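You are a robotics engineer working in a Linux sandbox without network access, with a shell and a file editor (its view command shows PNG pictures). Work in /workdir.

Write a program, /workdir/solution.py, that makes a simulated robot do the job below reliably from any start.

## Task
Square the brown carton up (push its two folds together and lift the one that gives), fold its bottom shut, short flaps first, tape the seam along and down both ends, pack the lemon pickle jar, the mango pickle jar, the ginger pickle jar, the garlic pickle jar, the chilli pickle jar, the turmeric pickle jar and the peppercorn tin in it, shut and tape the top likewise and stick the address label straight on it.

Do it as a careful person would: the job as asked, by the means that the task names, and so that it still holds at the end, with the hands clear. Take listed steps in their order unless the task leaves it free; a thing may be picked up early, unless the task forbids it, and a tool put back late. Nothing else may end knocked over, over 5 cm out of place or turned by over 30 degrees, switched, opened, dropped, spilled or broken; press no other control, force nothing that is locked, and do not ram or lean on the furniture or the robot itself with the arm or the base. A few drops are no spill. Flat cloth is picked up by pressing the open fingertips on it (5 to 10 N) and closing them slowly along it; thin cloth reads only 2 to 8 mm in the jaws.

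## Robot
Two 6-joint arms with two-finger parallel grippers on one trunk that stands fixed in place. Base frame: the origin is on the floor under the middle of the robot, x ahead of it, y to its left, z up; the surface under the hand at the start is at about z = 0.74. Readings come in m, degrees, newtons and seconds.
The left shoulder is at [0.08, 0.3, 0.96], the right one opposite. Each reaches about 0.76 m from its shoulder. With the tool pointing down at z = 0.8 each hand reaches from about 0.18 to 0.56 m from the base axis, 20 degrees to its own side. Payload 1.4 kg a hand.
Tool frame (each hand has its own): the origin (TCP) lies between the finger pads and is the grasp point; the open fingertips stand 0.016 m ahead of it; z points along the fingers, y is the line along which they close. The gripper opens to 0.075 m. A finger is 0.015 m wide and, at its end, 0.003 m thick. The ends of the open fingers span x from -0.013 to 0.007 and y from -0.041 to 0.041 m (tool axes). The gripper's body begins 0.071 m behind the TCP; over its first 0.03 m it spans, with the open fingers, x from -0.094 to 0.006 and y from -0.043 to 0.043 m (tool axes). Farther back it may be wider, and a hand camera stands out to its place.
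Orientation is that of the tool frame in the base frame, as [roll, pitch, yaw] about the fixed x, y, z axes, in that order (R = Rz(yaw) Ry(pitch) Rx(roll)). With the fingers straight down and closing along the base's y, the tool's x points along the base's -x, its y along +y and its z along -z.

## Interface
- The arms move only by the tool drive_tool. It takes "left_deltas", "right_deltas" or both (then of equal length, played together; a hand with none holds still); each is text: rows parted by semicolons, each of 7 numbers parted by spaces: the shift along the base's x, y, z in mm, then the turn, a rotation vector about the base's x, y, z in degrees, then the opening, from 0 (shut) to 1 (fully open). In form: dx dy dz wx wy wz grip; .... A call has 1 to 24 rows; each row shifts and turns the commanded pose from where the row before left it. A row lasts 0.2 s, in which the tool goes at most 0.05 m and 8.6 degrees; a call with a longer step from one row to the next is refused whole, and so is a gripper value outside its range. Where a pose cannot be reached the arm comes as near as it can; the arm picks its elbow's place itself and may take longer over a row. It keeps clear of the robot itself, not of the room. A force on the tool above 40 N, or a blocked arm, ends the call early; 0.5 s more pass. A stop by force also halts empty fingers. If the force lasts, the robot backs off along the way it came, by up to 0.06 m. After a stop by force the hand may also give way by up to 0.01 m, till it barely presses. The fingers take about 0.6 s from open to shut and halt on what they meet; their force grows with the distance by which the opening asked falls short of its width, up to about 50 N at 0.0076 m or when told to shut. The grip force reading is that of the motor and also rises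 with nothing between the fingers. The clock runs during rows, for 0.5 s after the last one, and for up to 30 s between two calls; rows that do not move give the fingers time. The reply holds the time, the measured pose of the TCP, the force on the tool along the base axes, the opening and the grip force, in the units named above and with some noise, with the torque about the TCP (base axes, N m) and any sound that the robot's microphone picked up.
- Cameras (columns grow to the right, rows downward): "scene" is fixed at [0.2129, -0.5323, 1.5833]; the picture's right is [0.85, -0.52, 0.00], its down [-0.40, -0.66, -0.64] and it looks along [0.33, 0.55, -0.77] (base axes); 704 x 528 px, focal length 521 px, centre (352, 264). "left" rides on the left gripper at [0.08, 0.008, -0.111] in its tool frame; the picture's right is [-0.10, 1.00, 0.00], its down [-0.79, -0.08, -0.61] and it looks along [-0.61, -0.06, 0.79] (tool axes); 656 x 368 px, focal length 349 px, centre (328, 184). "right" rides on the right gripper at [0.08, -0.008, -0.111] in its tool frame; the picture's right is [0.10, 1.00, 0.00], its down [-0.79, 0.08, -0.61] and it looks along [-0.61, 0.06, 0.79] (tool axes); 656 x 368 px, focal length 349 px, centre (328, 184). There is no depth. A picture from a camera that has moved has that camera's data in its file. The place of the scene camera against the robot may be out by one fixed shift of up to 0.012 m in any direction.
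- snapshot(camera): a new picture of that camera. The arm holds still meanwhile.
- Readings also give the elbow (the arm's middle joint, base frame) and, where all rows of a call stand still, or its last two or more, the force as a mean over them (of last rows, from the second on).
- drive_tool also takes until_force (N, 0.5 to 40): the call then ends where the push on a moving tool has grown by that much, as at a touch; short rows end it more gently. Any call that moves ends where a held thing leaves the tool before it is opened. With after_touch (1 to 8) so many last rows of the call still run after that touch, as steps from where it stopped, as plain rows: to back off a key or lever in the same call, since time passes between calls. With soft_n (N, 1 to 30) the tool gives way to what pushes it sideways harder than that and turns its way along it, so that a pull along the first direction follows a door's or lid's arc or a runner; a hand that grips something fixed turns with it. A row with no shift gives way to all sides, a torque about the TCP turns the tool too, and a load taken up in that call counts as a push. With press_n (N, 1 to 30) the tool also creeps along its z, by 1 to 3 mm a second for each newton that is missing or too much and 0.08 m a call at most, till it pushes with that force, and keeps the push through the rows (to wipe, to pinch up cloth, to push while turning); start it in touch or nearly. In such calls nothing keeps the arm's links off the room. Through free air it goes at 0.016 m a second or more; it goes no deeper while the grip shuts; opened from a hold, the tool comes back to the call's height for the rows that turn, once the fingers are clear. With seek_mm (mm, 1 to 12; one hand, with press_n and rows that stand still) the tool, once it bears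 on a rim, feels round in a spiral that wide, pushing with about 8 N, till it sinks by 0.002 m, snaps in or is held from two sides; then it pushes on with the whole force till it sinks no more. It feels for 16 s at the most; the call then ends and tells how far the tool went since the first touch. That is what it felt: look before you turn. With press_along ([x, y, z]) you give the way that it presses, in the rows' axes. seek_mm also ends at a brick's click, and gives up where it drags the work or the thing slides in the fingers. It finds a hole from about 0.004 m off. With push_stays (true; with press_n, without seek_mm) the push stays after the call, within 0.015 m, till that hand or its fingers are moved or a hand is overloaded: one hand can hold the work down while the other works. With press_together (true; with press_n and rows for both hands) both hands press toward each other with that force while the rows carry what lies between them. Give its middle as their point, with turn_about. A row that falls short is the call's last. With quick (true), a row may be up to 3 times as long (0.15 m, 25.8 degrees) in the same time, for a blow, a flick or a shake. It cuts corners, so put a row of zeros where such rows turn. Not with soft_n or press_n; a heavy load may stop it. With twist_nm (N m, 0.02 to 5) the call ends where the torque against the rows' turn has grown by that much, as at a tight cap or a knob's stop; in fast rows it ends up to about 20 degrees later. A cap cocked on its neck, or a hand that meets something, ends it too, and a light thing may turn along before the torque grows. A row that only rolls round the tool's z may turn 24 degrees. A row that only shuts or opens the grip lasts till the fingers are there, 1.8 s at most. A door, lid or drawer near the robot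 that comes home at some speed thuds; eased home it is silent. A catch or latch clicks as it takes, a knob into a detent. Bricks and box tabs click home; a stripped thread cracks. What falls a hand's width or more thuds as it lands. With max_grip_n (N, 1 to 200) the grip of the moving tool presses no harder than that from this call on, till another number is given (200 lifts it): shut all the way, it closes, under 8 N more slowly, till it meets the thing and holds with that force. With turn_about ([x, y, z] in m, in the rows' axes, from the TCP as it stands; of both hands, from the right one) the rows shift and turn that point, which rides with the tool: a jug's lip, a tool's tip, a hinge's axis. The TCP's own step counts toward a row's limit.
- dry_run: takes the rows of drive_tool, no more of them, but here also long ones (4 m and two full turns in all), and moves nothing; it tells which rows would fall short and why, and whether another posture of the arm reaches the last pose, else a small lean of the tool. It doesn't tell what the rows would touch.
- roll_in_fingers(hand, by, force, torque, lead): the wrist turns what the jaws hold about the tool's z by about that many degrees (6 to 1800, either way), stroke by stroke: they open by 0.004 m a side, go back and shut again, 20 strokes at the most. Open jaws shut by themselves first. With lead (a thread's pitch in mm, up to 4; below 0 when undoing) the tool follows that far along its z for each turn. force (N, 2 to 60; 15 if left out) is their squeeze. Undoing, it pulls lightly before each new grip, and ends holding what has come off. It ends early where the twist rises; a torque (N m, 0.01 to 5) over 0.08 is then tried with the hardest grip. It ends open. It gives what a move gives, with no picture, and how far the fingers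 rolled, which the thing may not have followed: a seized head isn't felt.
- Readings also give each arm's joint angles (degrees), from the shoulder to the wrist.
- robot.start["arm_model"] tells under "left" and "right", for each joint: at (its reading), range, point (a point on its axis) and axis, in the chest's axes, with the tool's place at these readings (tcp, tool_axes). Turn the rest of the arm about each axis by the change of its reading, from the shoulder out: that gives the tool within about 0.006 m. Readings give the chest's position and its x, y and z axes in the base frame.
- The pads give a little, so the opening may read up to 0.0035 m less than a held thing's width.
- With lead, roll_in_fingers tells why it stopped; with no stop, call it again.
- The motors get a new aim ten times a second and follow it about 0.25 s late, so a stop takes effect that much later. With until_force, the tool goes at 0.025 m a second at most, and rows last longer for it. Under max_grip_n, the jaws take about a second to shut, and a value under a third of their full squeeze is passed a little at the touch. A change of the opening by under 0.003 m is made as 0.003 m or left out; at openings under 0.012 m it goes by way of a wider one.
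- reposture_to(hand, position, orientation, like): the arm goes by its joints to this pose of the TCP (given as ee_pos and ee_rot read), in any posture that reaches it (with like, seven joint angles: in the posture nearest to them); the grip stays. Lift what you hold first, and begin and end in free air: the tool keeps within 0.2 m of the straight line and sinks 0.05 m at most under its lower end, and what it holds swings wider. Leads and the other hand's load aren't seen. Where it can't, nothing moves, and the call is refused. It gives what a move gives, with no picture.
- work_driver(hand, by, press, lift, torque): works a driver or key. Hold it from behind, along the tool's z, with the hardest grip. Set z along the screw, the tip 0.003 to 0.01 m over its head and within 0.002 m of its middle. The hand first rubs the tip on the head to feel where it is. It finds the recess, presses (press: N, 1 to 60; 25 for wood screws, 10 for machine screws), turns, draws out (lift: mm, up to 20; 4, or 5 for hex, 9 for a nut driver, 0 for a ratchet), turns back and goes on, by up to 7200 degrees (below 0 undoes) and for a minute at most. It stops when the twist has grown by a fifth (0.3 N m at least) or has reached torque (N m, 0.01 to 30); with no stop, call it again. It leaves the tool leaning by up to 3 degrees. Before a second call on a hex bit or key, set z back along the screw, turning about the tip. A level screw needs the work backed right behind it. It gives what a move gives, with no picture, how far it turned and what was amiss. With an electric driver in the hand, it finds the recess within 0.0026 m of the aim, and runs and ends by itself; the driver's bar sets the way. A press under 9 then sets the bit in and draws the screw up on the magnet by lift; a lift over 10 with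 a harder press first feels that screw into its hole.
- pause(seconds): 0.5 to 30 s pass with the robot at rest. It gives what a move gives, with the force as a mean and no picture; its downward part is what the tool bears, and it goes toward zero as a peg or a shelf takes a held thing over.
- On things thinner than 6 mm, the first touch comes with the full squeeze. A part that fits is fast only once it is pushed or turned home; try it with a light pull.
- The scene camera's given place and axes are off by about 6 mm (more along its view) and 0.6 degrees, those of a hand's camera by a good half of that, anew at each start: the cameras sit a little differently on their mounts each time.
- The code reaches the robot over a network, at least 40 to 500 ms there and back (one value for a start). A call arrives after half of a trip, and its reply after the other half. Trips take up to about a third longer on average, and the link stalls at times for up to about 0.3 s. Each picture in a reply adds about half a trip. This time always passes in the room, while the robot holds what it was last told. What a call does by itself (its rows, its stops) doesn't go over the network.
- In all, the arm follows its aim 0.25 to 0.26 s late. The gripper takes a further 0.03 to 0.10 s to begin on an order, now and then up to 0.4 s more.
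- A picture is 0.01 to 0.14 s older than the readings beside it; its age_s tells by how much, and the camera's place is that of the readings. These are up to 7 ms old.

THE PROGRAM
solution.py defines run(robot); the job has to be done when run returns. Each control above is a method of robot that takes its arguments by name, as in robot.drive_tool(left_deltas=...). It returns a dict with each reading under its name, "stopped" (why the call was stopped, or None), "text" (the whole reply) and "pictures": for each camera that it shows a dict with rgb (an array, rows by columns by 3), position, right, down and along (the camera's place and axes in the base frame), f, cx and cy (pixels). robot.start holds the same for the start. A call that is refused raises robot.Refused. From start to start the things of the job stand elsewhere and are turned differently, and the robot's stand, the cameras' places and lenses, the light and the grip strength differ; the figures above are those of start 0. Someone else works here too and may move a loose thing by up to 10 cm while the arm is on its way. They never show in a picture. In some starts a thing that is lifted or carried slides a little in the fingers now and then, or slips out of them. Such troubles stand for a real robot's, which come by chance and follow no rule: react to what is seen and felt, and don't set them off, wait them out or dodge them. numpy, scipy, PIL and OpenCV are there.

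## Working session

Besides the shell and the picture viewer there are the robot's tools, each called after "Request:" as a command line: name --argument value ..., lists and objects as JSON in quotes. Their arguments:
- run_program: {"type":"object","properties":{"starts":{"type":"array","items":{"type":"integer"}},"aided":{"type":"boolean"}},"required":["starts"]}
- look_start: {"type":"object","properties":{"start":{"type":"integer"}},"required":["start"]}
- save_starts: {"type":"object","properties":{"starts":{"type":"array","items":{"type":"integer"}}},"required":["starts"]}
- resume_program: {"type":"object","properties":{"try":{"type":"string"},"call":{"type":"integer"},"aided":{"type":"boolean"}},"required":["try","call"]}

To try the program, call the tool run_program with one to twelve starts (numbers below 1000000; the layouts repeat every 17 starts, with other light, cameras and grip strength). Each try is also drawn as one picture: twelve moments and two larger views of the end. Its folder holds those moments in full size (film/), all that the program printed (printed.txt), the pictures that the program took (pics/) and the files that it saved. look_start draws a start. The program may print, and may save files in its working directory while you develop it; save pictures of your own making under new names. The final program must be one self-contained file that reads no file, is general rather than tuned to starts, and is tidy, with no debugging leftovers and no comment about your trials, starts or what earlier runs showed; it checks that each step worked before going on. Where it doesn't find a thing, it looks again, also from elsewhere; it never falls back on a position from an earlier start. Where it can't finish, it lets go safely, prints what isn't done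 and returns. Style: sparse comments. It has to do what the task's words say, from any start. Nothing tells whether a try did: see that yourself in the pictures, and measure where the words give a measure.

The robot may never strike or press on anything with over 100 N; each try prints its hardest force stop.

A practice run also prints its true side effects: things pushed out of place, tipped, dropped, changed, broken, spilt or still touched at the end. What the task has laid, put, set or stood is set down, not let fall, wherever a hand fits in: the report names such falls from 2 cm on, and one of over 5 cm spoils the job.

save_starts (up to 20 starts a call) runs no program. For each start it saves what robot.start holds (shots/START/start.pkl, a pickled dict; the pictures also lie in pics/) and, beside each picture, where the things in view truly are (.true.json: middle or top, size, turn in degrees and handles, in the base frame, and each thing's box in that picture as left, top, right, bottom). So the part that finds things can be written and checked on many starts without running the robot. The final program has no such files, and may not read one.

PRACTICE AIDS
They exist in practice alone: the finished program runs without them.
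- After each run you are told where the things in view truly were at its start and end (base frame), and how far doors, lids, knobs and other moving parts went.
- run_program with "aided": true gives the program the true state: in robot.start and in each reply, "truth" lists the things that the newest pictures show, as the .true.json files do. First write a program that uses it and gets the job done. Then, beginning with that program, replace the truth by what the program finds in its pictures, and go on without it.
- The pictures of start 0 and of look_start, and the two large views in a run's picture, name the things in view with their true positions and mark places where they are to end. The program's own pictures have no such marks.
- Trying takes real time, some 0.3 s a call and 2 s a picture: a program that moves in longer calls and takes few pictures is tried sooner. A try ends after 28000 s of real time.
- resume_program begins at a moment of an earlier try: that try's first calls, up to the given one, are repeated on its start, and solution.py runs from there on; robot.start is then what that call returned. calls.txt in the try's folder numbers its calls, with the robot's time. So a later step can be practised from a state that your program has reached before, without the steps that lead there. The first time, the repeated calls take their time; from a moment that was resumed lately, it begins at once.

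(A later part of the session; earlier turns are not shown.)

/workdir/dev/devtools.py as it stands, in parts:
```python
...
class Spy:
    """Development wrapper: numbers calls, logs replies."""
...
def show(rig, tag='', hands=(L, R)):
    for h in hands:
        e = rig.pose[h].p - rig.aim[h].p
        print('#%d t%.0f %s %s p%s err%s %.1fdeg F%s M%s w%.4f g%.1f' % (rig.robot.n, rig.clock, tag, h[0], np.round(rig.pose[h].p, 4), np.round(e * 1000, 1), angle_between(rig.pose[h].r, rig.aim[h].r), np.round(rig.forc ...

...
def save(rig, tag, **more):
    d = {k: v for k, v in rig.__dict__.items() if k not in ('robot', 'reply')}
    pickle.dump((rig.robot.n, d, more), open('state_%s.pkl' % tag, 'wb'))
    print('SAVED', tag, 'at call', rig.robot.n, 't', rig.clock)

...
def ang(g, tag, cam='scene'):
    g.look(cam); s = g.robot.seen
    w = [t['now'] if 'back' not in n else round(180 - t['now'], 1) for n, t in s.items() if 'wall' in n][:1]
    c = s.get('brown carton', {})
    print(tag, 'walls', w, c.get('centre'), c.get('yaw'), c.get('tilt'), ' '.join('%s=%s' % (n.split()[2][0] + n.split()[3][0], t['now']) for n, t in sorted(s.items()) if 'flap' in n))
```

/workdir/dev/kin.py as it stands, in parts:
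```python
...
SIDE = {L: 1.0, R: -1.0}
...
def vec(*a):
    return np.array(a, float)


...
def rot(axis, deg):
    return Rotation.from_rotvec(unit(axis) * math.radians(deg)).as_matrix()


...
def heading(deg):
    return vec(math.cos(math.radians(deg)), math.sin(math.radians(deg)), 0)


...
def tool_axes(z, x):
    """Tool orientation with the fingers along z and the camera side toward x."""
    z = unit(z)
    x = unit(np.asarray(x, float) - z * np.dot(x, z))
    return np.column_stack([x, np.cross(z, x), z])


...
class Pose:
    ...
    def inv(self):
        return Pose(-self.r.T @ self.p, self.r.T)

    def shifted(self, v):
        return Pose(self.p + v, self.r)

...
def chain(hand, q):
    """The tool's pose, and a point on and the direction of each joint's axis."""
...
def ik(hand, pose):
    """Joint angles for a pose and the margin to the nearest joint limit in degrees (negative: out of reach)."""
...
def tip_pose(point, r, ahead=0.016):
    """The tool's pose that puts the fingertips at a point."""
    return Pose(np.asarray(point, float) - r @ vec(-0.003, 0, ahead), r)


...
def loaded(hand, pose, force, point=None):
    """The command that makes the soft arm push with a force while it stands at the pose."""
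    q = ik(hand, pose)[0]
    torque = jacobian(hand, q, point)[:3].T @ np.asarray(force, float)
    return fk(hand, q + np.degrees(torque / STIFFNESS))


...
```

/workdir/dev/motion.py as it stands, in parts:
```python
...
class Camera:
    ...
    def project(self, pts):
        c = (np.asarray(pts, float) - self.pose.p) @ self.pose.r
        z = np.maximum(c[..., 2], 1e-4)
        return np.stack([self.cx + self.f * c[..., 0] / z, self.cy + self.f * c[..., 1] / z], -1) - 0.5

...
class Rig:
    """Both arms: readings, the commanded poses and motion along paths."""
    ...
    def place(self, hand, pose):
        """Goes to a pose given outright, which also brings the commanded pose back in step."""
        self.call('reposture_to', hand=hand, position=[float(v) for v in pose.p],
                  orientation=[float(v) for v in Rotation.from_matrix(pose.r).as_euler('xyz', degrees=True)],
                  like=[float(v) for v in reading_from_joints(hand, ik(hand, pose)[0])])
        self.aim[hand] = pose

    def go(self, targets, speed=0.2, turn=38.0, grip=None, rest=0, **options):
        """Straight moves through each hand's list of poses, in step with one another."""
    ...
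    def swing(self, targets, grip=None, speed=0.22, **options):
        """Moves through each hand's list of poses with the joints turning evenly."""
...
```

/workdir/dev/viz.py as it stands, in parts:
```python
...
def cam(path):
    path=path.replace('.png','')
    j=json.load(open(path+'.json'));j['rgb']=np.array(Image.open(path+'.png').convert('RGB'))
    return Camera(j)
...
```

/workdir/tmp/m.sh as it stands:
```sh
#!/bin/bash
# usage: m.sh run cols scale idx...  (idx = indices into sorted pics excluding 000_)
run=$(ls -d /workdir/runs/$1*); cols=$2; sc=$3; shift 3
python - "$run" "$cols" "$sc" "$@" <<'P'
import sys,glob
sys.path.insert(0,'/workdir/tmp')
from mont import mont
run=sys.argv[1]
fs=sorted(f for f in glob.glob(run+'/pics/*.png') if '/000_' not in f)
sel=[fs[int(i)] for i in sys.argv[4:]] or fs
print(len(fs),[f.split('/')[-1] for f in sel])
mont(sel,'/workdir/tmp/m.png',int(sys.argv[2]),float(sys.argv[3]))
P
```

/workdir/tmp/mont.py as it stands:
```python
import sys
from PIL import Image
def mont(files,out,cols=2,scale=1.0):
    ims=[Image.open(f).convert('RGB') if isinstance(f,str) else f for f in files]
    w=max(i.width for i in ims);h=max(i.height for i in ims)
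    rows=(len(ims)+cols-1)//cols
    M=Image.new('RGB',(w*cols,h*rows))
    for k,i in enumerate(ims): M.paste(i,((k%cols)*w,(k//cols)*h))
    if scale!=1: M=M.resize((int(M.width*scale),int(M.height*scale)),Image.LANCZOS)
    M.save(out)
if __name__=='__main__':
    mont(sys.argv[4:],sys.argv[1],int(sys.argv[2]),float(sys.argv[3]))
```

View /workdir/tmp/m.png

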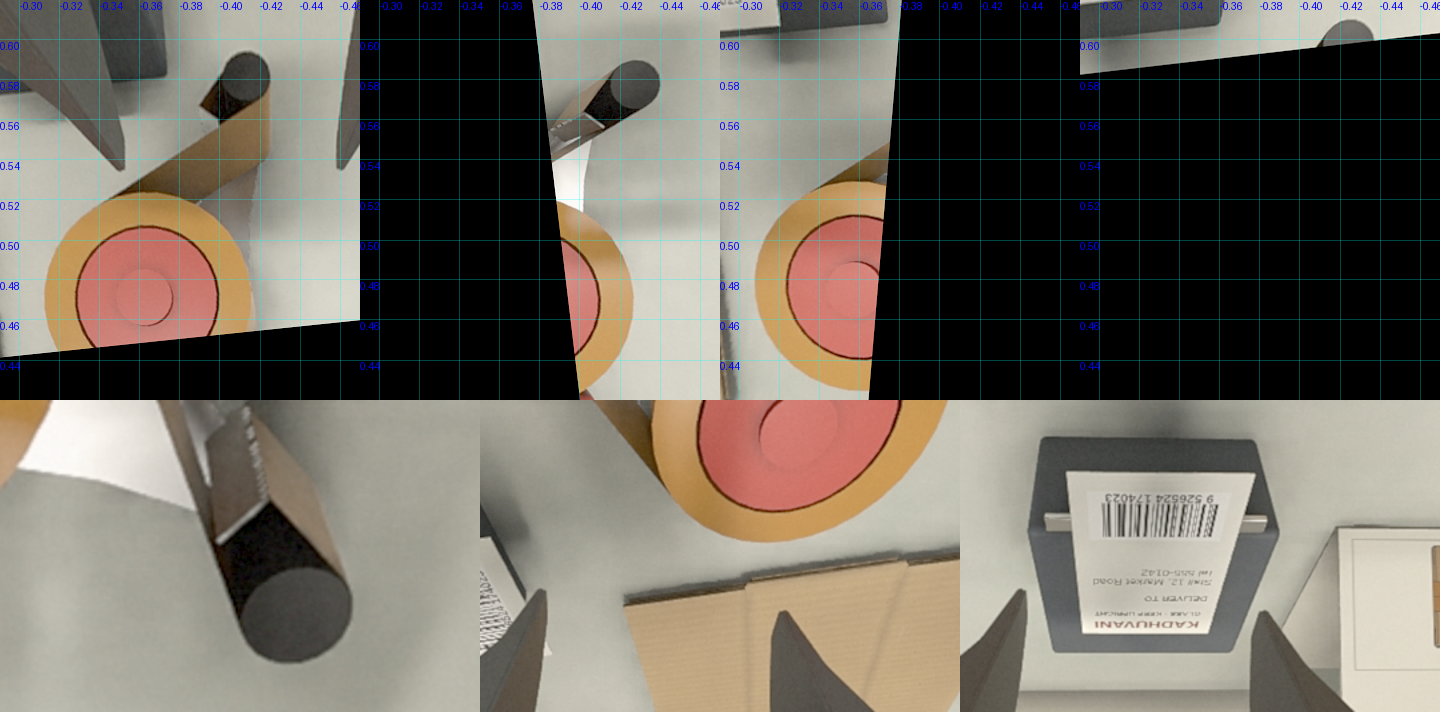

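```bash
cd /workdir; cat >> dev/kin.py <<'E'


def palm(hand, yaw, roll, dip=25.0, ahead=15.0):
    """Fingers pointing inward at an end wall of a box that faces `yaw`, rolled about the box's long axis."""
    s = SIDE[hand]
    z = rot(Z, s * ahead) @ vec(0, -s * math.cos(math.radians(dip)), -math.sin(math.radians(dip)))
    return rot(Z, yaw) @ rot(z, -s * roll) @ tool_axes(z, np.cross(z, Y) * -np.sign(np.cross(z, Y)[0]))
E
python - <<'E'
import sys; sys.path.insert(0,'dev')
from viz import *
for h in (L,R):
  for z in (0.82,0.94):
    for roll in (-90,-45,0,45,90):
        p=tip_pose((0.39,0.02+SIDE[h]*0.113,z),palm(h,0,roll)); q,m=ik(h,p); print(h,z,roll,np.round(q),round(m),np.round(p.r[:,0],2))
E
```

```text
left 0.82 -90 [ -6.  19. 146. -23. -58.  80.] 29 [ 0.42  0.48 -0.77]
left 0.82 -45 [ -4.  22. 138. -15. -59.  38.] 29 [-0.32  0.34 -0.88]
left 0.82 0 [ -1.  29. 132. -12. -60.  -2.] 28 [-0.87  0.   -0.49]
left 0.82 45 [  1.  35. 130. -12. -62. -43.] 26 [-0.92 -0.34  0.2 ]
left 0.82 90 [  2.  38. 135. -18. -62. -86.] 26 [-0.42 -0.48  0.77]
left 0.94 -90 [ -6.  -4. 135.  12. -58.  80.] 30 [ 0.42  0.48 -0.77]
left 0.94 -45 [ -4.   2. 127.  15. -59.  38.] 29 [-0.32  0.34 -0.88]
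left 0.94 0 [ -1.   9. 123.  17. -60.  -2.] 28 [-0.87  0.   -0.49]
left 0.94 45 [  1.  14. 124.  15. -62. -43.] 26 [-0.92 -0.34  0.2 ]
left 0.94 90 [  2.  14. 131.  10. -62. -86.] 26 [-0.42 -0.48  0.77]
right 0.82 -90 [ 14.  21. 147. -34.  52. -70.] 28 [ 0.42 -0.48 -0.77]
right 0.82 -45 [ 12.  23. 139. -26.  54. -28.] 34 [-0.32 -0.34 -0.88]
right 0.82 0 [  8.  29. 134. -23.  56.  13.] 32 [-0.87 -0.   -0.49]
right 0.82 45 [  6.  35. 133. -26.  58.  55.] 30 [-0.92  0.34  0.2 ]
right 0.82 90 [  5.  39. 137. -33.  58.  99.] 19 [-0.42  0.48  0.77]
right 0.94 -90 [ 14.  -3. 136.   1.  52. -70.] 36 [ 0.42 -0.48 -0.77]
right 0.94 -45 [ 12.   3. 129.   5.  54. -28.] 34 [-0.32 -0.34 -0.88]
right 0.94 0 [  8.   9. 125.   6.  56.  13.] 32 [-0.87 -0.   -0.49]
right 0.94 45 [  6.  13. 127.   2.  58.  55.] 30 [-0.92  0.34  0.2 ]
right 0.94 90 [  5.  13. 134.  -3.  58.  99.] 19 [-0.42  0.48  0.77]
```

```bash
cd /workdir; cat > solution.py <<'E'
import sys; sys.path.insert(0,'/workdir/dev')
from motion import *
from devtools import *
def run(robot):
    g=Rig(Spy(robot,50))
    g.place(L,g.pose[L]); g.place(R,g.pose[R].shifted((0,-0.05,0)))
    def poses(c,yaw,roll,gap,F=0):
        u=rot(Z,yaw)@Y
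        return {h:loaded(h,tip_pose(c+SIDE[h]*u*(0.112+gap),palm(h,yaw,roll)),-SIDE[h]*u*F) for h in (L,R)}
    c=vec(0.389,0.02,0.823); yaw=-3
    a=poses(c+vec(0,0,0.1),yaw,5,0.04); b=poses(c,yaw,5,0.025)
    g.swing(a,grip={L:0,R:0}); g.go(b,rest=1); show(g,'pre')
    g.go(poses(c,yaw,5,0,6),speed=0.05,rest=2); show(g,'pinch'); ang(g,'pinch')
    save(g,'pinch')
    def carry(c0,c1,y0,y1,r0,r1,n):
        w=[poses(c0+(c1-c0)*t,y0+(y1-y0)*t,r0+(r1-r0)*t,0,6) for t in np.linspace(0,1,n+1)[1:]]
        g.go({h:[x[h] for x in w] for h in (L,R)},rest=2); show(g,'carry'); ang(g,'carry')
    c1=vec(0.389,0.02,0.90); c2=vec(0.39,0.0,0.95); c3=vec(0.39,-0.06,0.95); c4=vec(0.39,-0.06,0.903)
    carry(c,c1,yaw,yaw,5,35,6); carry(c1,c2,yaw,0,35,95,9); carry(c2,c3,0,0,95,95,3); carry(c3,c4,0,0,95,95,5)
    g.go(poses(c4,0,95,0.03),speed=0.05); ang(g,'free')
    save(g,'up')
E
```

```text
(no output)
```

Request:
resume_program --try "019_start6" --call 50 --aided true

```text
start 6: the program ran to its end; ended at 94 s after 16 calls; force stops 0; side effects: pc mango on the floor; pc mango was dropped, not set down; picture: runs/020_start6/film.png
truly, at the start (base frame, m): brown carton middle [0.435, 0.03, 0.742], turned -90.0 degrees; lemon pickle jar middle [0.26, 0.24, 0.775], turned -124.0 degrees; brown carton inside top [0.393, 0.03, 0.823], turned -90.0 degrees; mango pickle jar middle [0.376, 0.186, 0.775], turned -51.0 degrees; ginger pickle jar middle [0.609, 0.344, 0.775], turned -44.0 degrees; garlic pickle jar middle [0.402, 0.403, 0.775], turned 85.0 degrees; chilli pickle jar middle [0.565, 0.22, 0.775], turned 149.0 degrees; turmeric pickle jar middle [0.604, 0.131, 0.775], turned -24.0 degrees; peppercorn tin middle [0.643, 0.263, 0.766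], turned 78.0 degrees; address label middle [0.65, -0.31, 0.815], turned -90.0 degrees; brown carton back bottom flap middle [0.346, -0.13, 0.751], turned to 0.0 degrees (shut 90.0, open 0.0); brown carton front bottom flap middle [0.346, 0.03, 0.742], turned to 0.0 degrees (shut 90.0, open 0.0); brown carton left bottom flap middle [0.35, 0.06, 0.748], turned to 0.0 degrees (shut 90.0, open 0.0); brown carton right bottom flap middle [0.35, -0.16, 0.745], turned to -0.0 degrees (shut 90.0, open 0.0); brown carton back wall middle [0.435, -0.13, 0.751], turned to 178.0 degrees (shut 90.0, open 0.0); brown carton left wall middle [0.435, 0.06, 0.748], turned to 2.0 degrees (shut 90.0, open 0.0)
truly, at the end (base frame, m): brown carton middle [0.413, 0.059, 0.742], turned -101.0 degrees; lemon pickle jar middle [0.26, 0.24, 0.775], turned -124.0 degrees; mango pickle jar middle [0.23, 0.473, 0.025], turned -90.0 degrees; ginger pickle jar middle [0.609, 0.344, 0.775], turned -44.0 degrees; chilli pickle jar middle [0.565, 0.22, 0.775], turned 149.0 degrees; turmeric pickle jar middle [0.604, 0.131, 0.775], turned -24.0 degrees; peppercorn tin middle [0.643, 0.263, 0.766], turned 78.0 degrees; address label middle [0.65, -0.31, 0.815], turned -90.0 degrees; brown carton back wall middle [0.398, -0.015, 0.887], turned to 118.2 degrees (shut 90.0, open 0.0); brown carton left wall middle [0.426, 0.132, 0.815], turned to 61.8 degrees (shut 90.0, open 0.0); brown carton back bottom flap middle [0.311, 0.002, 0.886], turned to 0.1 degrees (shut 90.0, open 0.0); brown carton left bottom flap middle [0.343, 0.148, 0.815], turned to -0.0 degrees (shut 90.0, open 0.0); brown carton back top flap middle [0.486, -0.031, 0.887], turned to -0.6 degrees (shut 90.0, open 0.0); brown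 carton left top flap middle [0.51, 0.115, 0.815], turned to 1.3 degrees (shut 90.0, open 0.0); brown carton right wall middle [0.385, -0.088, 0.813], turned to 61.8 degrees (shut 90.0, open 0.0); brown carton right top flap middle [0.468, -0.103, 0.813], turned to -0.0 degrees (shut 90.0, open 0.0)
truly, parts that move: brown carton back bottom flap turns from 90 (shut) to 0 (open) degrees: 0 at the start, 0 to 0.1 on the way, 0.1 at the end; brown carton front bottom flap turns from 90 (shut) to 0 (open) degrees: 0 at the start, 0 to 0.4 on the way, 0.4 at the end; brown carton left bottom flap turns from 90 (shut) to 0 (open) degrees: 0 at the start, 0 to 0 on the way, -0 at the end; brown carton right bottom flap turns from 90 (shut) to 0 (open) degrees: -0 at the start, -0 to -0 on the way, -0 at the end; brown carton back wall turns from 90 (shut) to 0 (open) degrees: 178 at the start, 45 to 178 on the way, 118.2 at the end; brown carton left wall turns from 90 (shut) to 0 (open) degrees: 2 at the start, 2 to 135 on the way, 61.8 at the end; brown carton right wall turns from 90 (shut) to 0 (open) degrees: 78.6 at the start, 61.5 to 135 on the way, 61.8 at the end; brown carton left top flap turns from 90 (shut) to 0 (open) degrees: 0 at the start, 0 to 3.3 on the way, 1.3 at the end
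#54 t78 pre l p[0.3925 0.1741 0.8329] err[2.1 3.1 4.4] 0.9deg F[-0.3 -0.2  2.8] M[ 0.05  0.05 -0.01] w0.0000 g44.3
#54 t78 pre r p[ 0.3764 -0.1319  0.8333] err[ 1.8 -1.6  4.8] 0.8deg F[-0.1 -1.2  1.8] M[ 0.01 -0.01  0.03] w0.0000 g45.0
#55 t80 pinch l p[0.3873 0.1461 0.833 ] err[ 6.2 11.9 -2.1] 2.0deg F[ 2.2  6.2 -0.4] M[-0.03  0.02 -0.05] w0.0000 g44.3
#55 t80 pinch r p[ 0.375  -0.1051  0.8339] err[  4.6 -10.1  -1.4] 2.3deg F[ 0.2 -5.8  1.6] M[0.04 0.   0.1 ] w0.0000 g45.7
pinch walls [82.4] [0.427, 0.023, 0.744] -92.0 1 bb=0.0 lb=0.0 lt=1.3 rb=-0.0 rt=-0.0
SAVED pinch at call 56 t 80.3
#57 t83 carry l p[0.383  0.1371 0.9044] err[ 1.1  2.2 -7.9] 1.1deg F[ 1.1  1.4 -2.3] M[ 0.1 -0.1  0. ] w0.0000 g44.3
#57 t83 carry r p[ 0.37   -0.0975  0.9015] err[ -0.1  -1.9 -10.8] 1.6deg F[-0.4 -0.4 -3. ] M[-0.08 -0.07 -0.03] w0.0000 g44.9
carry walls [61.5] [0.418, 0.035, 0.774] -95.0 17 bb=0.0 lb=0.0 lt=1.3 rb=-0.0 rt=-0.0
#59 t86 carry l p[0.3798 0.1156 0.9608] err[ 1.  -0.1 -2.1] 0.5deg F[ 3.   1.6 -1. ] M[-0.02  0.03 -0.06] w0.0000 g45.2
#59 t86 carry r p[ 0.3773 -0.115   0.954 ] err[-1.5  0.7 -8.9] 1.0deg F[ 0.6  0.6 -2.6] M[-0.08 -0.05 -0.03] w0.0000 g45.6
carry walls [73.5] [0.413, 0.059, 0.742] -101.0 0 bb=0.1 bt=-0.6 lb=-0.0 rb=-0.0 rt=-0.0
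#61 t89 carry l p[0.3779 0.0552 0.9673] err[ 0.1 -0.2  3.5] 0.6deg F[-1.1  1.2  1.8] M[-0.01  0.07 -0.04] w0.0000 g44.5
#61 t89 carry r p[ 0.378  -0.1755  0.9604] err[-2.2  0.1 -1.8] 0.8deg F[-3.4  2.7  0.3] M[-0.04  0.    0.  ] w0.0000 g45.0
carry walls [73.5] [0.413, 0.059, 0.742] -101.0 0 bb=0.1 bt=-0.6 lb=-0.0 rb=-0.0 rt=-0.0
#63 t91 carry l p[0.3791 0.0555 0.9234] err[0.9 0.2 6.3] 0.9deg F[0.4 0.4 2.4] M[0.04 0.08 0.  ] w0.0000 g44.4
#63 t91 carry r p[ 0.3805 -0.1756  0.9169] err[0.5 0.  1.8] 1.1deg F[ 0.1 -0.4  1.8] M[-0.08  0.03 -0.02] w0.0000 g45.6
carry walls [62.2] [0.413, 0.059, 0.742] -101.0 0 bb=0.1 bt=-0.6 lb=-0.0 rb=-0.0 rt=-0.0
free walls [61.8] [0.413, 0.059, 0.742] -101.0 0 bb=0.1 bt=-0.6 lb=-0.0 lt=1.3
SAVED up at call 66 t 93.5
```

```bash
cd /workdir; ls runs/020_start6/pics/*.png | wc -l; tmp/m.sh 020 3 0.75 -6 -5 -4
```

```text
7
7 ['073_scene.png', '075_scene.png', '077_scene.png']
```

View /workdir/tmp/m.png

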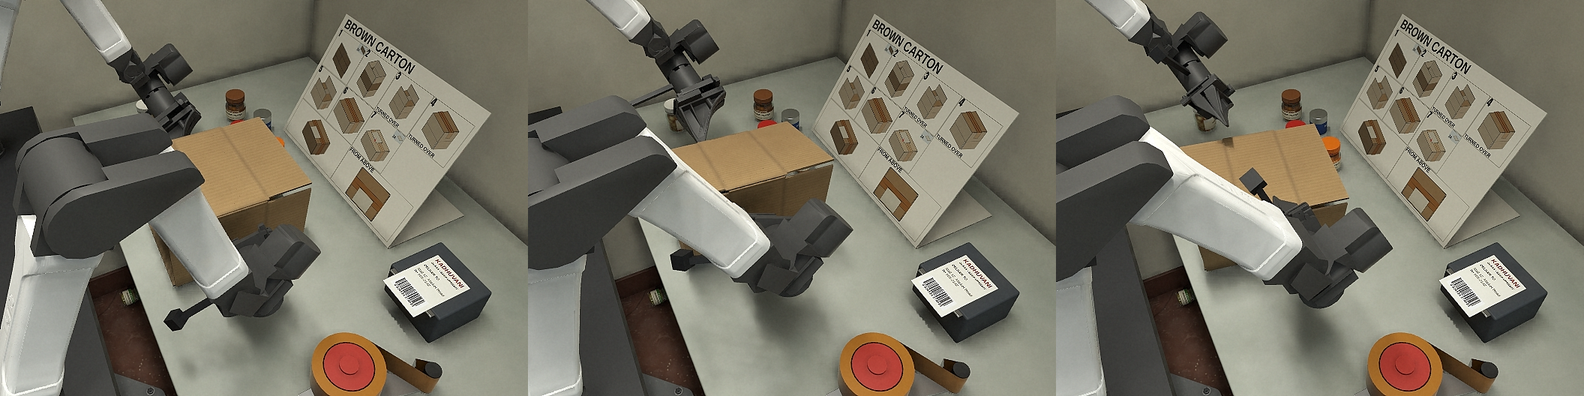

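```bash
cd /workdir; python - <<'E'
import sys; sys.path.insert(0,'dev')
from viz import *
import glob
ims=[]
for s in (5,3,8,12):
    f=glob.glob('shots/%d/pics/*scene.png'%s)[0]
    c=cam(f); im=Image.fromarray((255*(c.rgb/255.)**0.6).astype(np.uint8)); d=ImageDraw.Draw(im)
    for z,col in ((0.92,'red'),):
        for x in (0,0.05,0.1,0.15,0.2):
            uv=c.project([(x,-0.4,z),(x,0.4,z)]); d.line([tuple(u) for u in uv],fill=col)
        for y in (-0.4,-0.2,0,0.2,0.4):
            uv=c.project([(0,y,z),(0.2,y,z)]); d.line([tuple(u) for u in uv],fill=col)
    ims.append(im)
mont(ims,'tmp/m.png',2,0.8)
E
```

```text
(no output)
```

View /workdir/tmp/m.png

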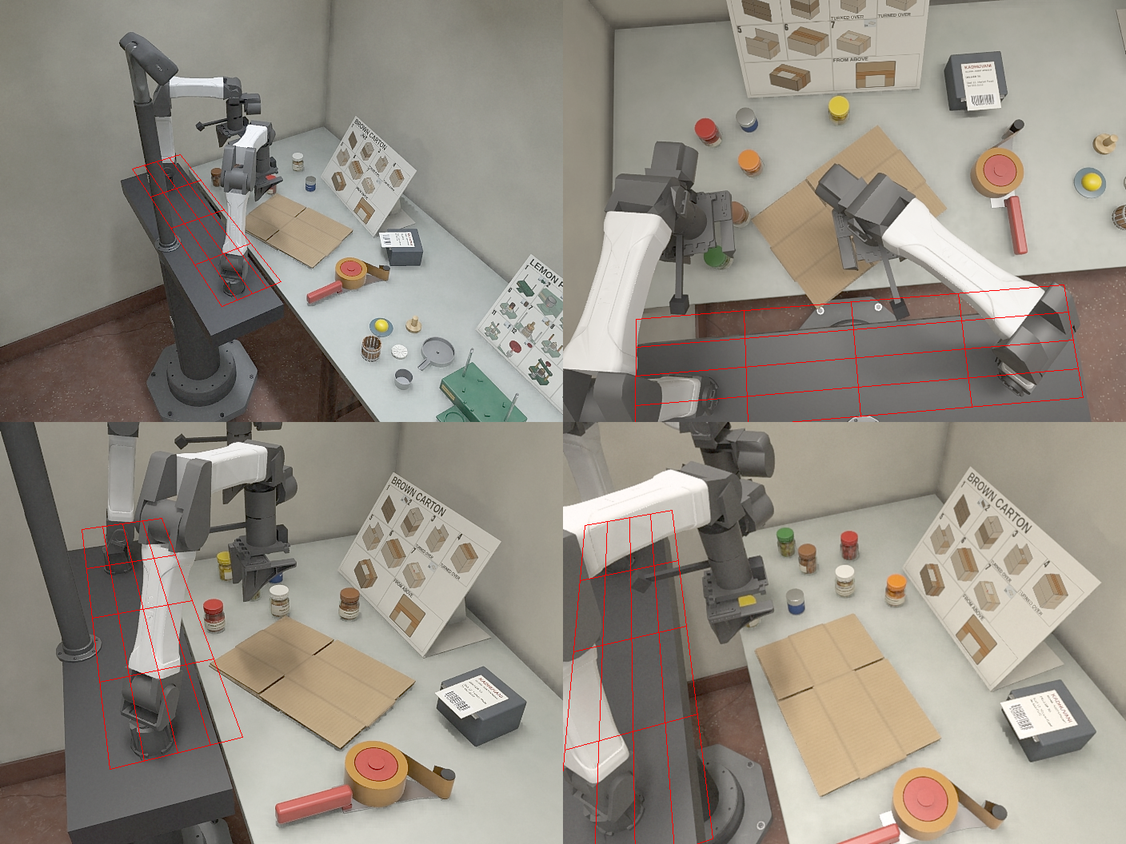

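```bash
cd /workdir; cat > dev/shape.py <<'E'
from kin import *


def _finger_balls(opening):
    balls = []
    for side in (-1, 1):
        for back, reach, rib in ((0.002, 0.008, 0.003), (0.015, 0.014, 0.005), (0.03, 0.023, 0.008), (0.045, 0.035, 0.012), (0.06, 0.052, 0.016), (0.078, 0.08, 0.02)):
            r = rib / 2 + 0.001
            for x in np.linspace(0.007 - r, -reach + r, 2 + int(reach / 0.02)):
                balls.append((x, side * (opening / 2 + rib / 2), 0.016 - back, r))
    return balls


_BODY = [(x, y, -0.086, 0.016) for x in (-0.009, -0.044, -0.079) for y in (-0.03, 0, 0.03)]
_BODY += [(-0.044, 0, z, 0.036) for z in (-0.11, -0.14, -0.166)]
_BODY += [(0.02, 0, -0.11, 0.008), (0.045, 0, -0.11, 0.008), (0.08, 0, -0.111, 0.02)]


def hand_balls(pose, opening):
    """Balls (x, y, z, radius) that cover the gripper and its camera."""
    b = np.array(_finger_balls(opening) + _BODY)
    return np.column_stack([pose @ b[:, :3], b[:, 3]])


def arm_balls(hand, pose):
    p = chain(hand, ik(hand, pose)[0])[1]
    balls = [(*(p[1] + (p[2] - p[1]) * t), 0.045) for t in (0.3, 0.55, 0.8, 1.0)]
    balls += [(*(p[2] + (p[3] - p[2]) * t), 0.04) for t in (0.25, 0.5, 0.75)]
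    return np.array(balls + [(*p[3], 0.045), (*(p[3] + p[4]) / 2, 0.045), (*p[4], 0.05)])


def all_balls(hand, pose, opening=0.0):
    return np.vstack([hand_balls(pose, opening), arm_balls(hand, pose)])


def gap(a, b):
    return (np.linalg.norm(a[:, None, :3] - b[None, :, :3], axis=2) - a[:, None, 3] - b[None, :, 3]).min()


def box_gap(balls, frame, low, high):
    p = frame.inv() @ balls[:, :3]
    d = np.maximum(np.asarray(low) - p, p - np.asarray(high))
    return (np.linalg.norm(np.maximum(d, 0), axis=1) + np.minimum(d.max(1), 0) - balls[:, 3]).min()


def trunk_gap(balls):
    return box_gap(balls, Pose(), (-0.07, -0.48, 0.83), (0.16, 0.48, 0.89))
E
cat > tmp/search1.py <<'E'
import sys; sys.path.insert(0,'/workdir/dev')
from shape import *
np.set_printoptions(precision=3,suppress=True,linewidth=170)
ROLLER=vec(0.234,-0.033,0)
def grasp(g0,gam,flip=False):
    a=math.radians(gam); z=vec(math.sin(a),0,-math.cos(a)); x=vec(-math.cos(a),0,-math.sin(a))
    return Pose((g0,0,-0.008),tool_axes(z,-x if flip else x))
def gun_at(p,t,beta):
    b=math.radians(beta); gx=-Z*math.cos(b)+t*math.sin(b); gy=-t*math.cos(b)-Z*math.sin(b)
    r=np.column_stack([gx,gy,np.cross(gx,gy)]); return Pose(p-r@ROLLER,r)
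def path(c,psi,H):
    t=heading(psi); c=vec(*c,H)
    for s,z,b in ((-0.14,-0.045,5),(-0.12,0.012,0),(-0.05,0.012,-20),(0.03,0.012,-45),(0.12,0.012,-58),(0.125,-0.045,-58),(0.11,-0.045,-35)):
        yield gun_at(c+t*s+Z*z,t,b)
if __name__=='__main__':
  for flip in (False,True):
    for gam in (0,20,35,45):
      G=grasp(0.02,gam,flip); res=[]
      for psi in range(-180,180,15):
        best=None
        for cx in (0.34,0.38,0.42,0.46,0.5):
          for cy in (-0.12,-0.06,0,0.06):
            m=99
            for H in (0.916,0.84):
              for gp in path((cx,cy),psi,H):
                p=gp@G; q,mm=ik(R,p); m=min(m,mm)
                if m<0: break
                m=min(m,(trunk_gap(all_balls(R,p))-0.01)*500)
              if m<0: break
            if best is None or m>best[0]: best=(m,cx,cy)
        if best[0]>0: res.append('%d:%.0f(%.2f,%.2f)'%(psi,*best))
      print('flip',flip,'gam',gam,' '.join(res))
E
time python tmp/search1.py
```

```text
flip False gam 0 
flip False gam 20 
flip False gam 35 
flip False gam 45 
flip True gam 0 75:1(0.34,-0.12) 90:16(0.46,-0.12) 105:23(0.50,-0.12) 120:9(0.50,0.00) 135:5(0.50,0.00) 150:5(0.50,0.00)
flip True gam 20 105:12(0.42,-0.12) 120:23(0.50,-0.06) 135:15(0.50,-0.06) 150:0(0.46,-0.12)
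flip True gam 35 120:13(0.46,-0.12) 135:8(0.34,-0.12) 150:8(0.34,-0.12)
flip True gam 45 135:6(0.38,-0.12) 150:2(0.34,-0.06)
real	0m2.543s
user	0m2.466s
sys	0m0.100s
```

```bash
cd /workdir; ls; ls dev tmp runs; cat dev/kin.py
```

```text
dev
pics
runs
shots
solution.py
start0
tmp
dev:
__pycache__
devtools.py
kin.py
layouts.py
motion.py
shape.py
viz.py

runs:
002_start6
003_start6
004_start6
005_start6
006_start6
007_start6
008_start6
009_start6
010_start6
011_start6
012_start6
013_start6
014_start6
015_start6
016_start6
017_start6
018_start6
019_start6
020_start6

tmp:
a.png
b.png
c.png
d.png
m.png
m.sh
mont.py
search1.py
import math
import numpy as np
import cv2
from scipy.spatial.transform import Rotation, Slerp
from scipy.optimize import least_squares

L, R = 'left', 'right'
SIDE = {L: 1.0, R: -1.0}
X, Y, Z = np.eye(3)
TABLE = 0.74


def vec(*a):
    return np.array(a, float)


def unit(v):
    v = np.asarray(v, float)
    return v / np.linalg.norm(v)


def rot(axis, deg):
    return Rotation.from_rotvec(unit(axis) * math.radians(deg)).as_matrix()


def rexp(v):
    return Rotation.from_rotvec(v).as_matrix()


def rlog(m):
    return Rotation.from_matrix(m).as_rotvec()


def angle_between(a, b):
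    return math.degrees(np.linalg.norm(rlog(a @ b.T)))


def wrap(deg, period=360.0):
    return (deg + period / 2) % period - period / 2


def heading(deg):
    return vec(math.cos(math.radians(deg)), math.sin(math.radians(deg)), 0)


def bearing(v):
    return math.degrees(math.atan2(v[1], v[0]))


def tool_axes(z, x):
    """Tool orientation with the fingers along z and the camera side toward x."""
    z = unit(z)
    x = unit(np.asarray(x, float) - z * np.dot(x, z))
    return np.column_stack([x, np.cross(z, x), z])


def down(yaw=0.0, lean=0.0):
    """Fingers down, the hand's back toward `yaw`, the fingertips leaning `lean` degrees that way."""
    return rot(Z, yaw) @ rot(Y, -lean) @ tool_axes(-Z, -X)


class Pose:
    def __init__(self, p=(0, 0, 0), r=None):
        self.p = np.array(p, float)
        self.r = np.eye(3) if r is None else np.array(r, float)

    def __matmul__(self, o):
        if isinstance(o, Pose):
            return Pose(self.p + self.r @ o.p, self.r @ o.r)
        return np.asarray(o, float) @ self.r.T + self.p

    def inv(self):
        return Pose(-self.r.T @ self.p, self.r.T)

    def shifted(self, v):
        return Pose(self.p + v, self.r)

    def turned(self, m, about=None):
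        c = self.p if about is None else np.asarray(about, float)
        return Pose(c + m @ (self.p - c), m @ self.r)

    def toward(self, o, t):
        return Pose(self.p + t * (o.p - self.p), rexp(t * rlog(o.r @ self.r.T)) @ self.r)

    def __repr__(self):
        return 'Pose(%s, z%s x%s)' % (np.round(self.p, 4), np.round(self.r[:, 2], 3), np.round(self.r[:, 0], 3))


# Joints: base yaw (to the left), shoulder, elbow, wrist pitch, wrist yaw (to the left), roll.
UPPER, FORE, FORE_TILT, WRIST = 0.264, math.hypot(0.245, 0.06), math.degrees(math.atan2(0.06, 0.245)), 0.074
WRIST_TO_TCP = vec(0.044, 0, 0.1663)
Q_LOW = vec(-148, -88, 2, -88, -88, -118)
Q_HIGH = vec(148, 118, 175, 88, 88, 118)


def joints_from_reading(hand, a):
    s = -SIDE[hand]
    return vec(s * a[0], a[1], a[3], a[4], -s * (a[5] - 90), s * a[6])


def reading_from_joints(hand, q):
    s = -SIDE[hand]
    return [s * q[0], q[1], 0.0, q[2], q[3], 90 - s * q[4], s * q[5]]


def _turn(i, deg):
    c, s = math.cos(math.radians(deg)), math.sin(math.radians(deg))
    if i == 0:
        return np.array([[1, 0, 0], [0, c, -s], [0, s, c]])
    if i == 1:
        return np.array([[c, 0, s], [0, 1, 0], [-s, 0, c]])
    return np.array([[c, -s, 0], [s, c, 0], [0, 0, 1]])


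def chain(hand, q):
    """The tool's pose, and a point on and the direction of each joint's axis."""
    base = vec(0.06, 0.3 * SIDE[hand], 0.96)
    r1 = _turn(2, q[0])
    shoulder = base + 0.02 * r1[:, 0]
    r2 = r1 @ _turn(1, q[1])
    elbow = shoulder + UPPER * r2[:, 2]
    r3 = r2 @ _turn(1, q[2] - 90)
    pitch = elbow + r3 @ vec(0.245, 0, 0.06)
    r4 = r3 @ _turn(1, q[3])
    wrist = pitch + WRIST * r4[:, 0]
    r5 = r4 @ _turn(2, q[4])
    r6 = r5 @ _turn(0, q[5]) @ np.array([[0, 0, 1], [0, 1, 0], [-1, 0, 0]])
    points = np.array([base, shoulder, elbow, pitch, wrist, wrist])
    axes = np.array([Z, r1[:, 1], r1[:, 1], r1[:, 1], r4[:, 2], r5[:, 0]])
    return Pose(wrist + r6 @ WRIST_TO_TCP, r6), points, axes


def fk(hand, q):
    return chain(hand, q)[0]


def ik(hand, pose):
    """Joint angles for a pose and the margin to the nearest joint limit in degrees (negative: out of reach)."""
    w = pose.p - pose.r @ WRIST_TO_TCP - vec(0.06, 0.3 * SIDE[hand], 0.96)
    q1 = bearing(w)
    m = _turn(2, -q1) @ pose.r
    zx, zy, zz = m[:, 2]
    q5 = math.degrees(math.asin(max(-1.0, min(1.0, zy))))
    dip = math.degrees(math.atan2(-zz, zx))
    a = math.hypot(w[0], w[1]) - 0.02 - WRIST * math.cos(math.radians(dip))
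    b = w[2] + WRIST * math.sin(math.radians(dip))
    d = math.hypot(a, b)
    c = (d * d - UPPER ** 2 - FORE ** 2) / (2 * UPPER * FORE)
    bend = math.acos(max(-1.0, min(1.0, c)))
    q2 = math.degrees(math.atan2(a, b) - math.atan2(FORE * math.sin(bend), UPPER + FORE * math.cos(bend)))
    q3 = math.degrees(bend) + FORE_TILT
    q4 = wrap(dip + 90 - q2 - q3)
    rest = (_turn(1, dip) @ _turn(2, q5)).T @ m
    q6 = math.degrees(math.atan2(rest[2, 1], rest[1, 1]))
    q = vec(q1, q2, q3, q4, q5, q6)
    margin = min((q - Q_LOW).min(), (Q_HIGH - q).min(), (UPPER + FORE - 0.004 - d) * 500)
    return q, margin


def jacobian(hand, q, point=None):
    pose, points, axes = chain(hand, q)
    p = pose.p if point is None else point
    return np.vstack([np.cross(axes, p - points).T, axes.T])


def tip_pose(point, r, ahead=0.016):
    """The tool's pose that puts the fingertips at a point."""
    return Pose(np.asarray(point, float) - r @ vec(-0.003, 0, ahead), r)


STIFFNESS = vec(80, 80, 80, 20, 10, 10)


def loaded(hand, pose, force, point=None):
    """The command that makes the soft arm push with a force while it stands at the pose."""
    q = ik(hand, pose)[0]
    torque = jacobian(hand, q, point)[:3].T @ np.asarray(force, float)
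    return fk(hand, q + np.degrees(torque / STIFFNESS))


def camera_mount(hand):
    s = SIDE[hand]
    axes = np.column_stack([(-0.097 * s, 0.995, 0), (-0.788, -0.077 * s, -0.611), (-0.608, -0.06 * s, 0.792)])
    return Pose((0.0803, 0.008 * s, -0.110), Rotation.from_matrix(axes).as_matrix())


def viewing(hand, eye, target, below):
    """The tool's pose that puts its camera at `eye`, looking at `target`, the picture's down toward `below`."""
    along = unit(np.asarray(target, float) - eye)
    d = unit(np.asarray(below, float) - along * np.dot(below, along))
    return Pose(eye, np.column_stack([np.cross(d, along), d, along])) @ camera_mount(hand).inv()


def palm(hand, yaw, roll, dip=25.0, ahead=15.0):
    """Fingers pointing inward at an end wall of a box that faces `yaw`, rolled about the box's long axis."""
    s = SIDE[hand]
    z = rot(Z, s * ahead) @ vec(0, -s * math.cos(math.radians(dip)), -math.sin(math.radians(dip)))
    return rot(Z, yaw) @ rot(z, -s * roll) @ tool_axes(z, np.cross(z, Y) * -np.sign(np.cross(z, Y)[0]))
```

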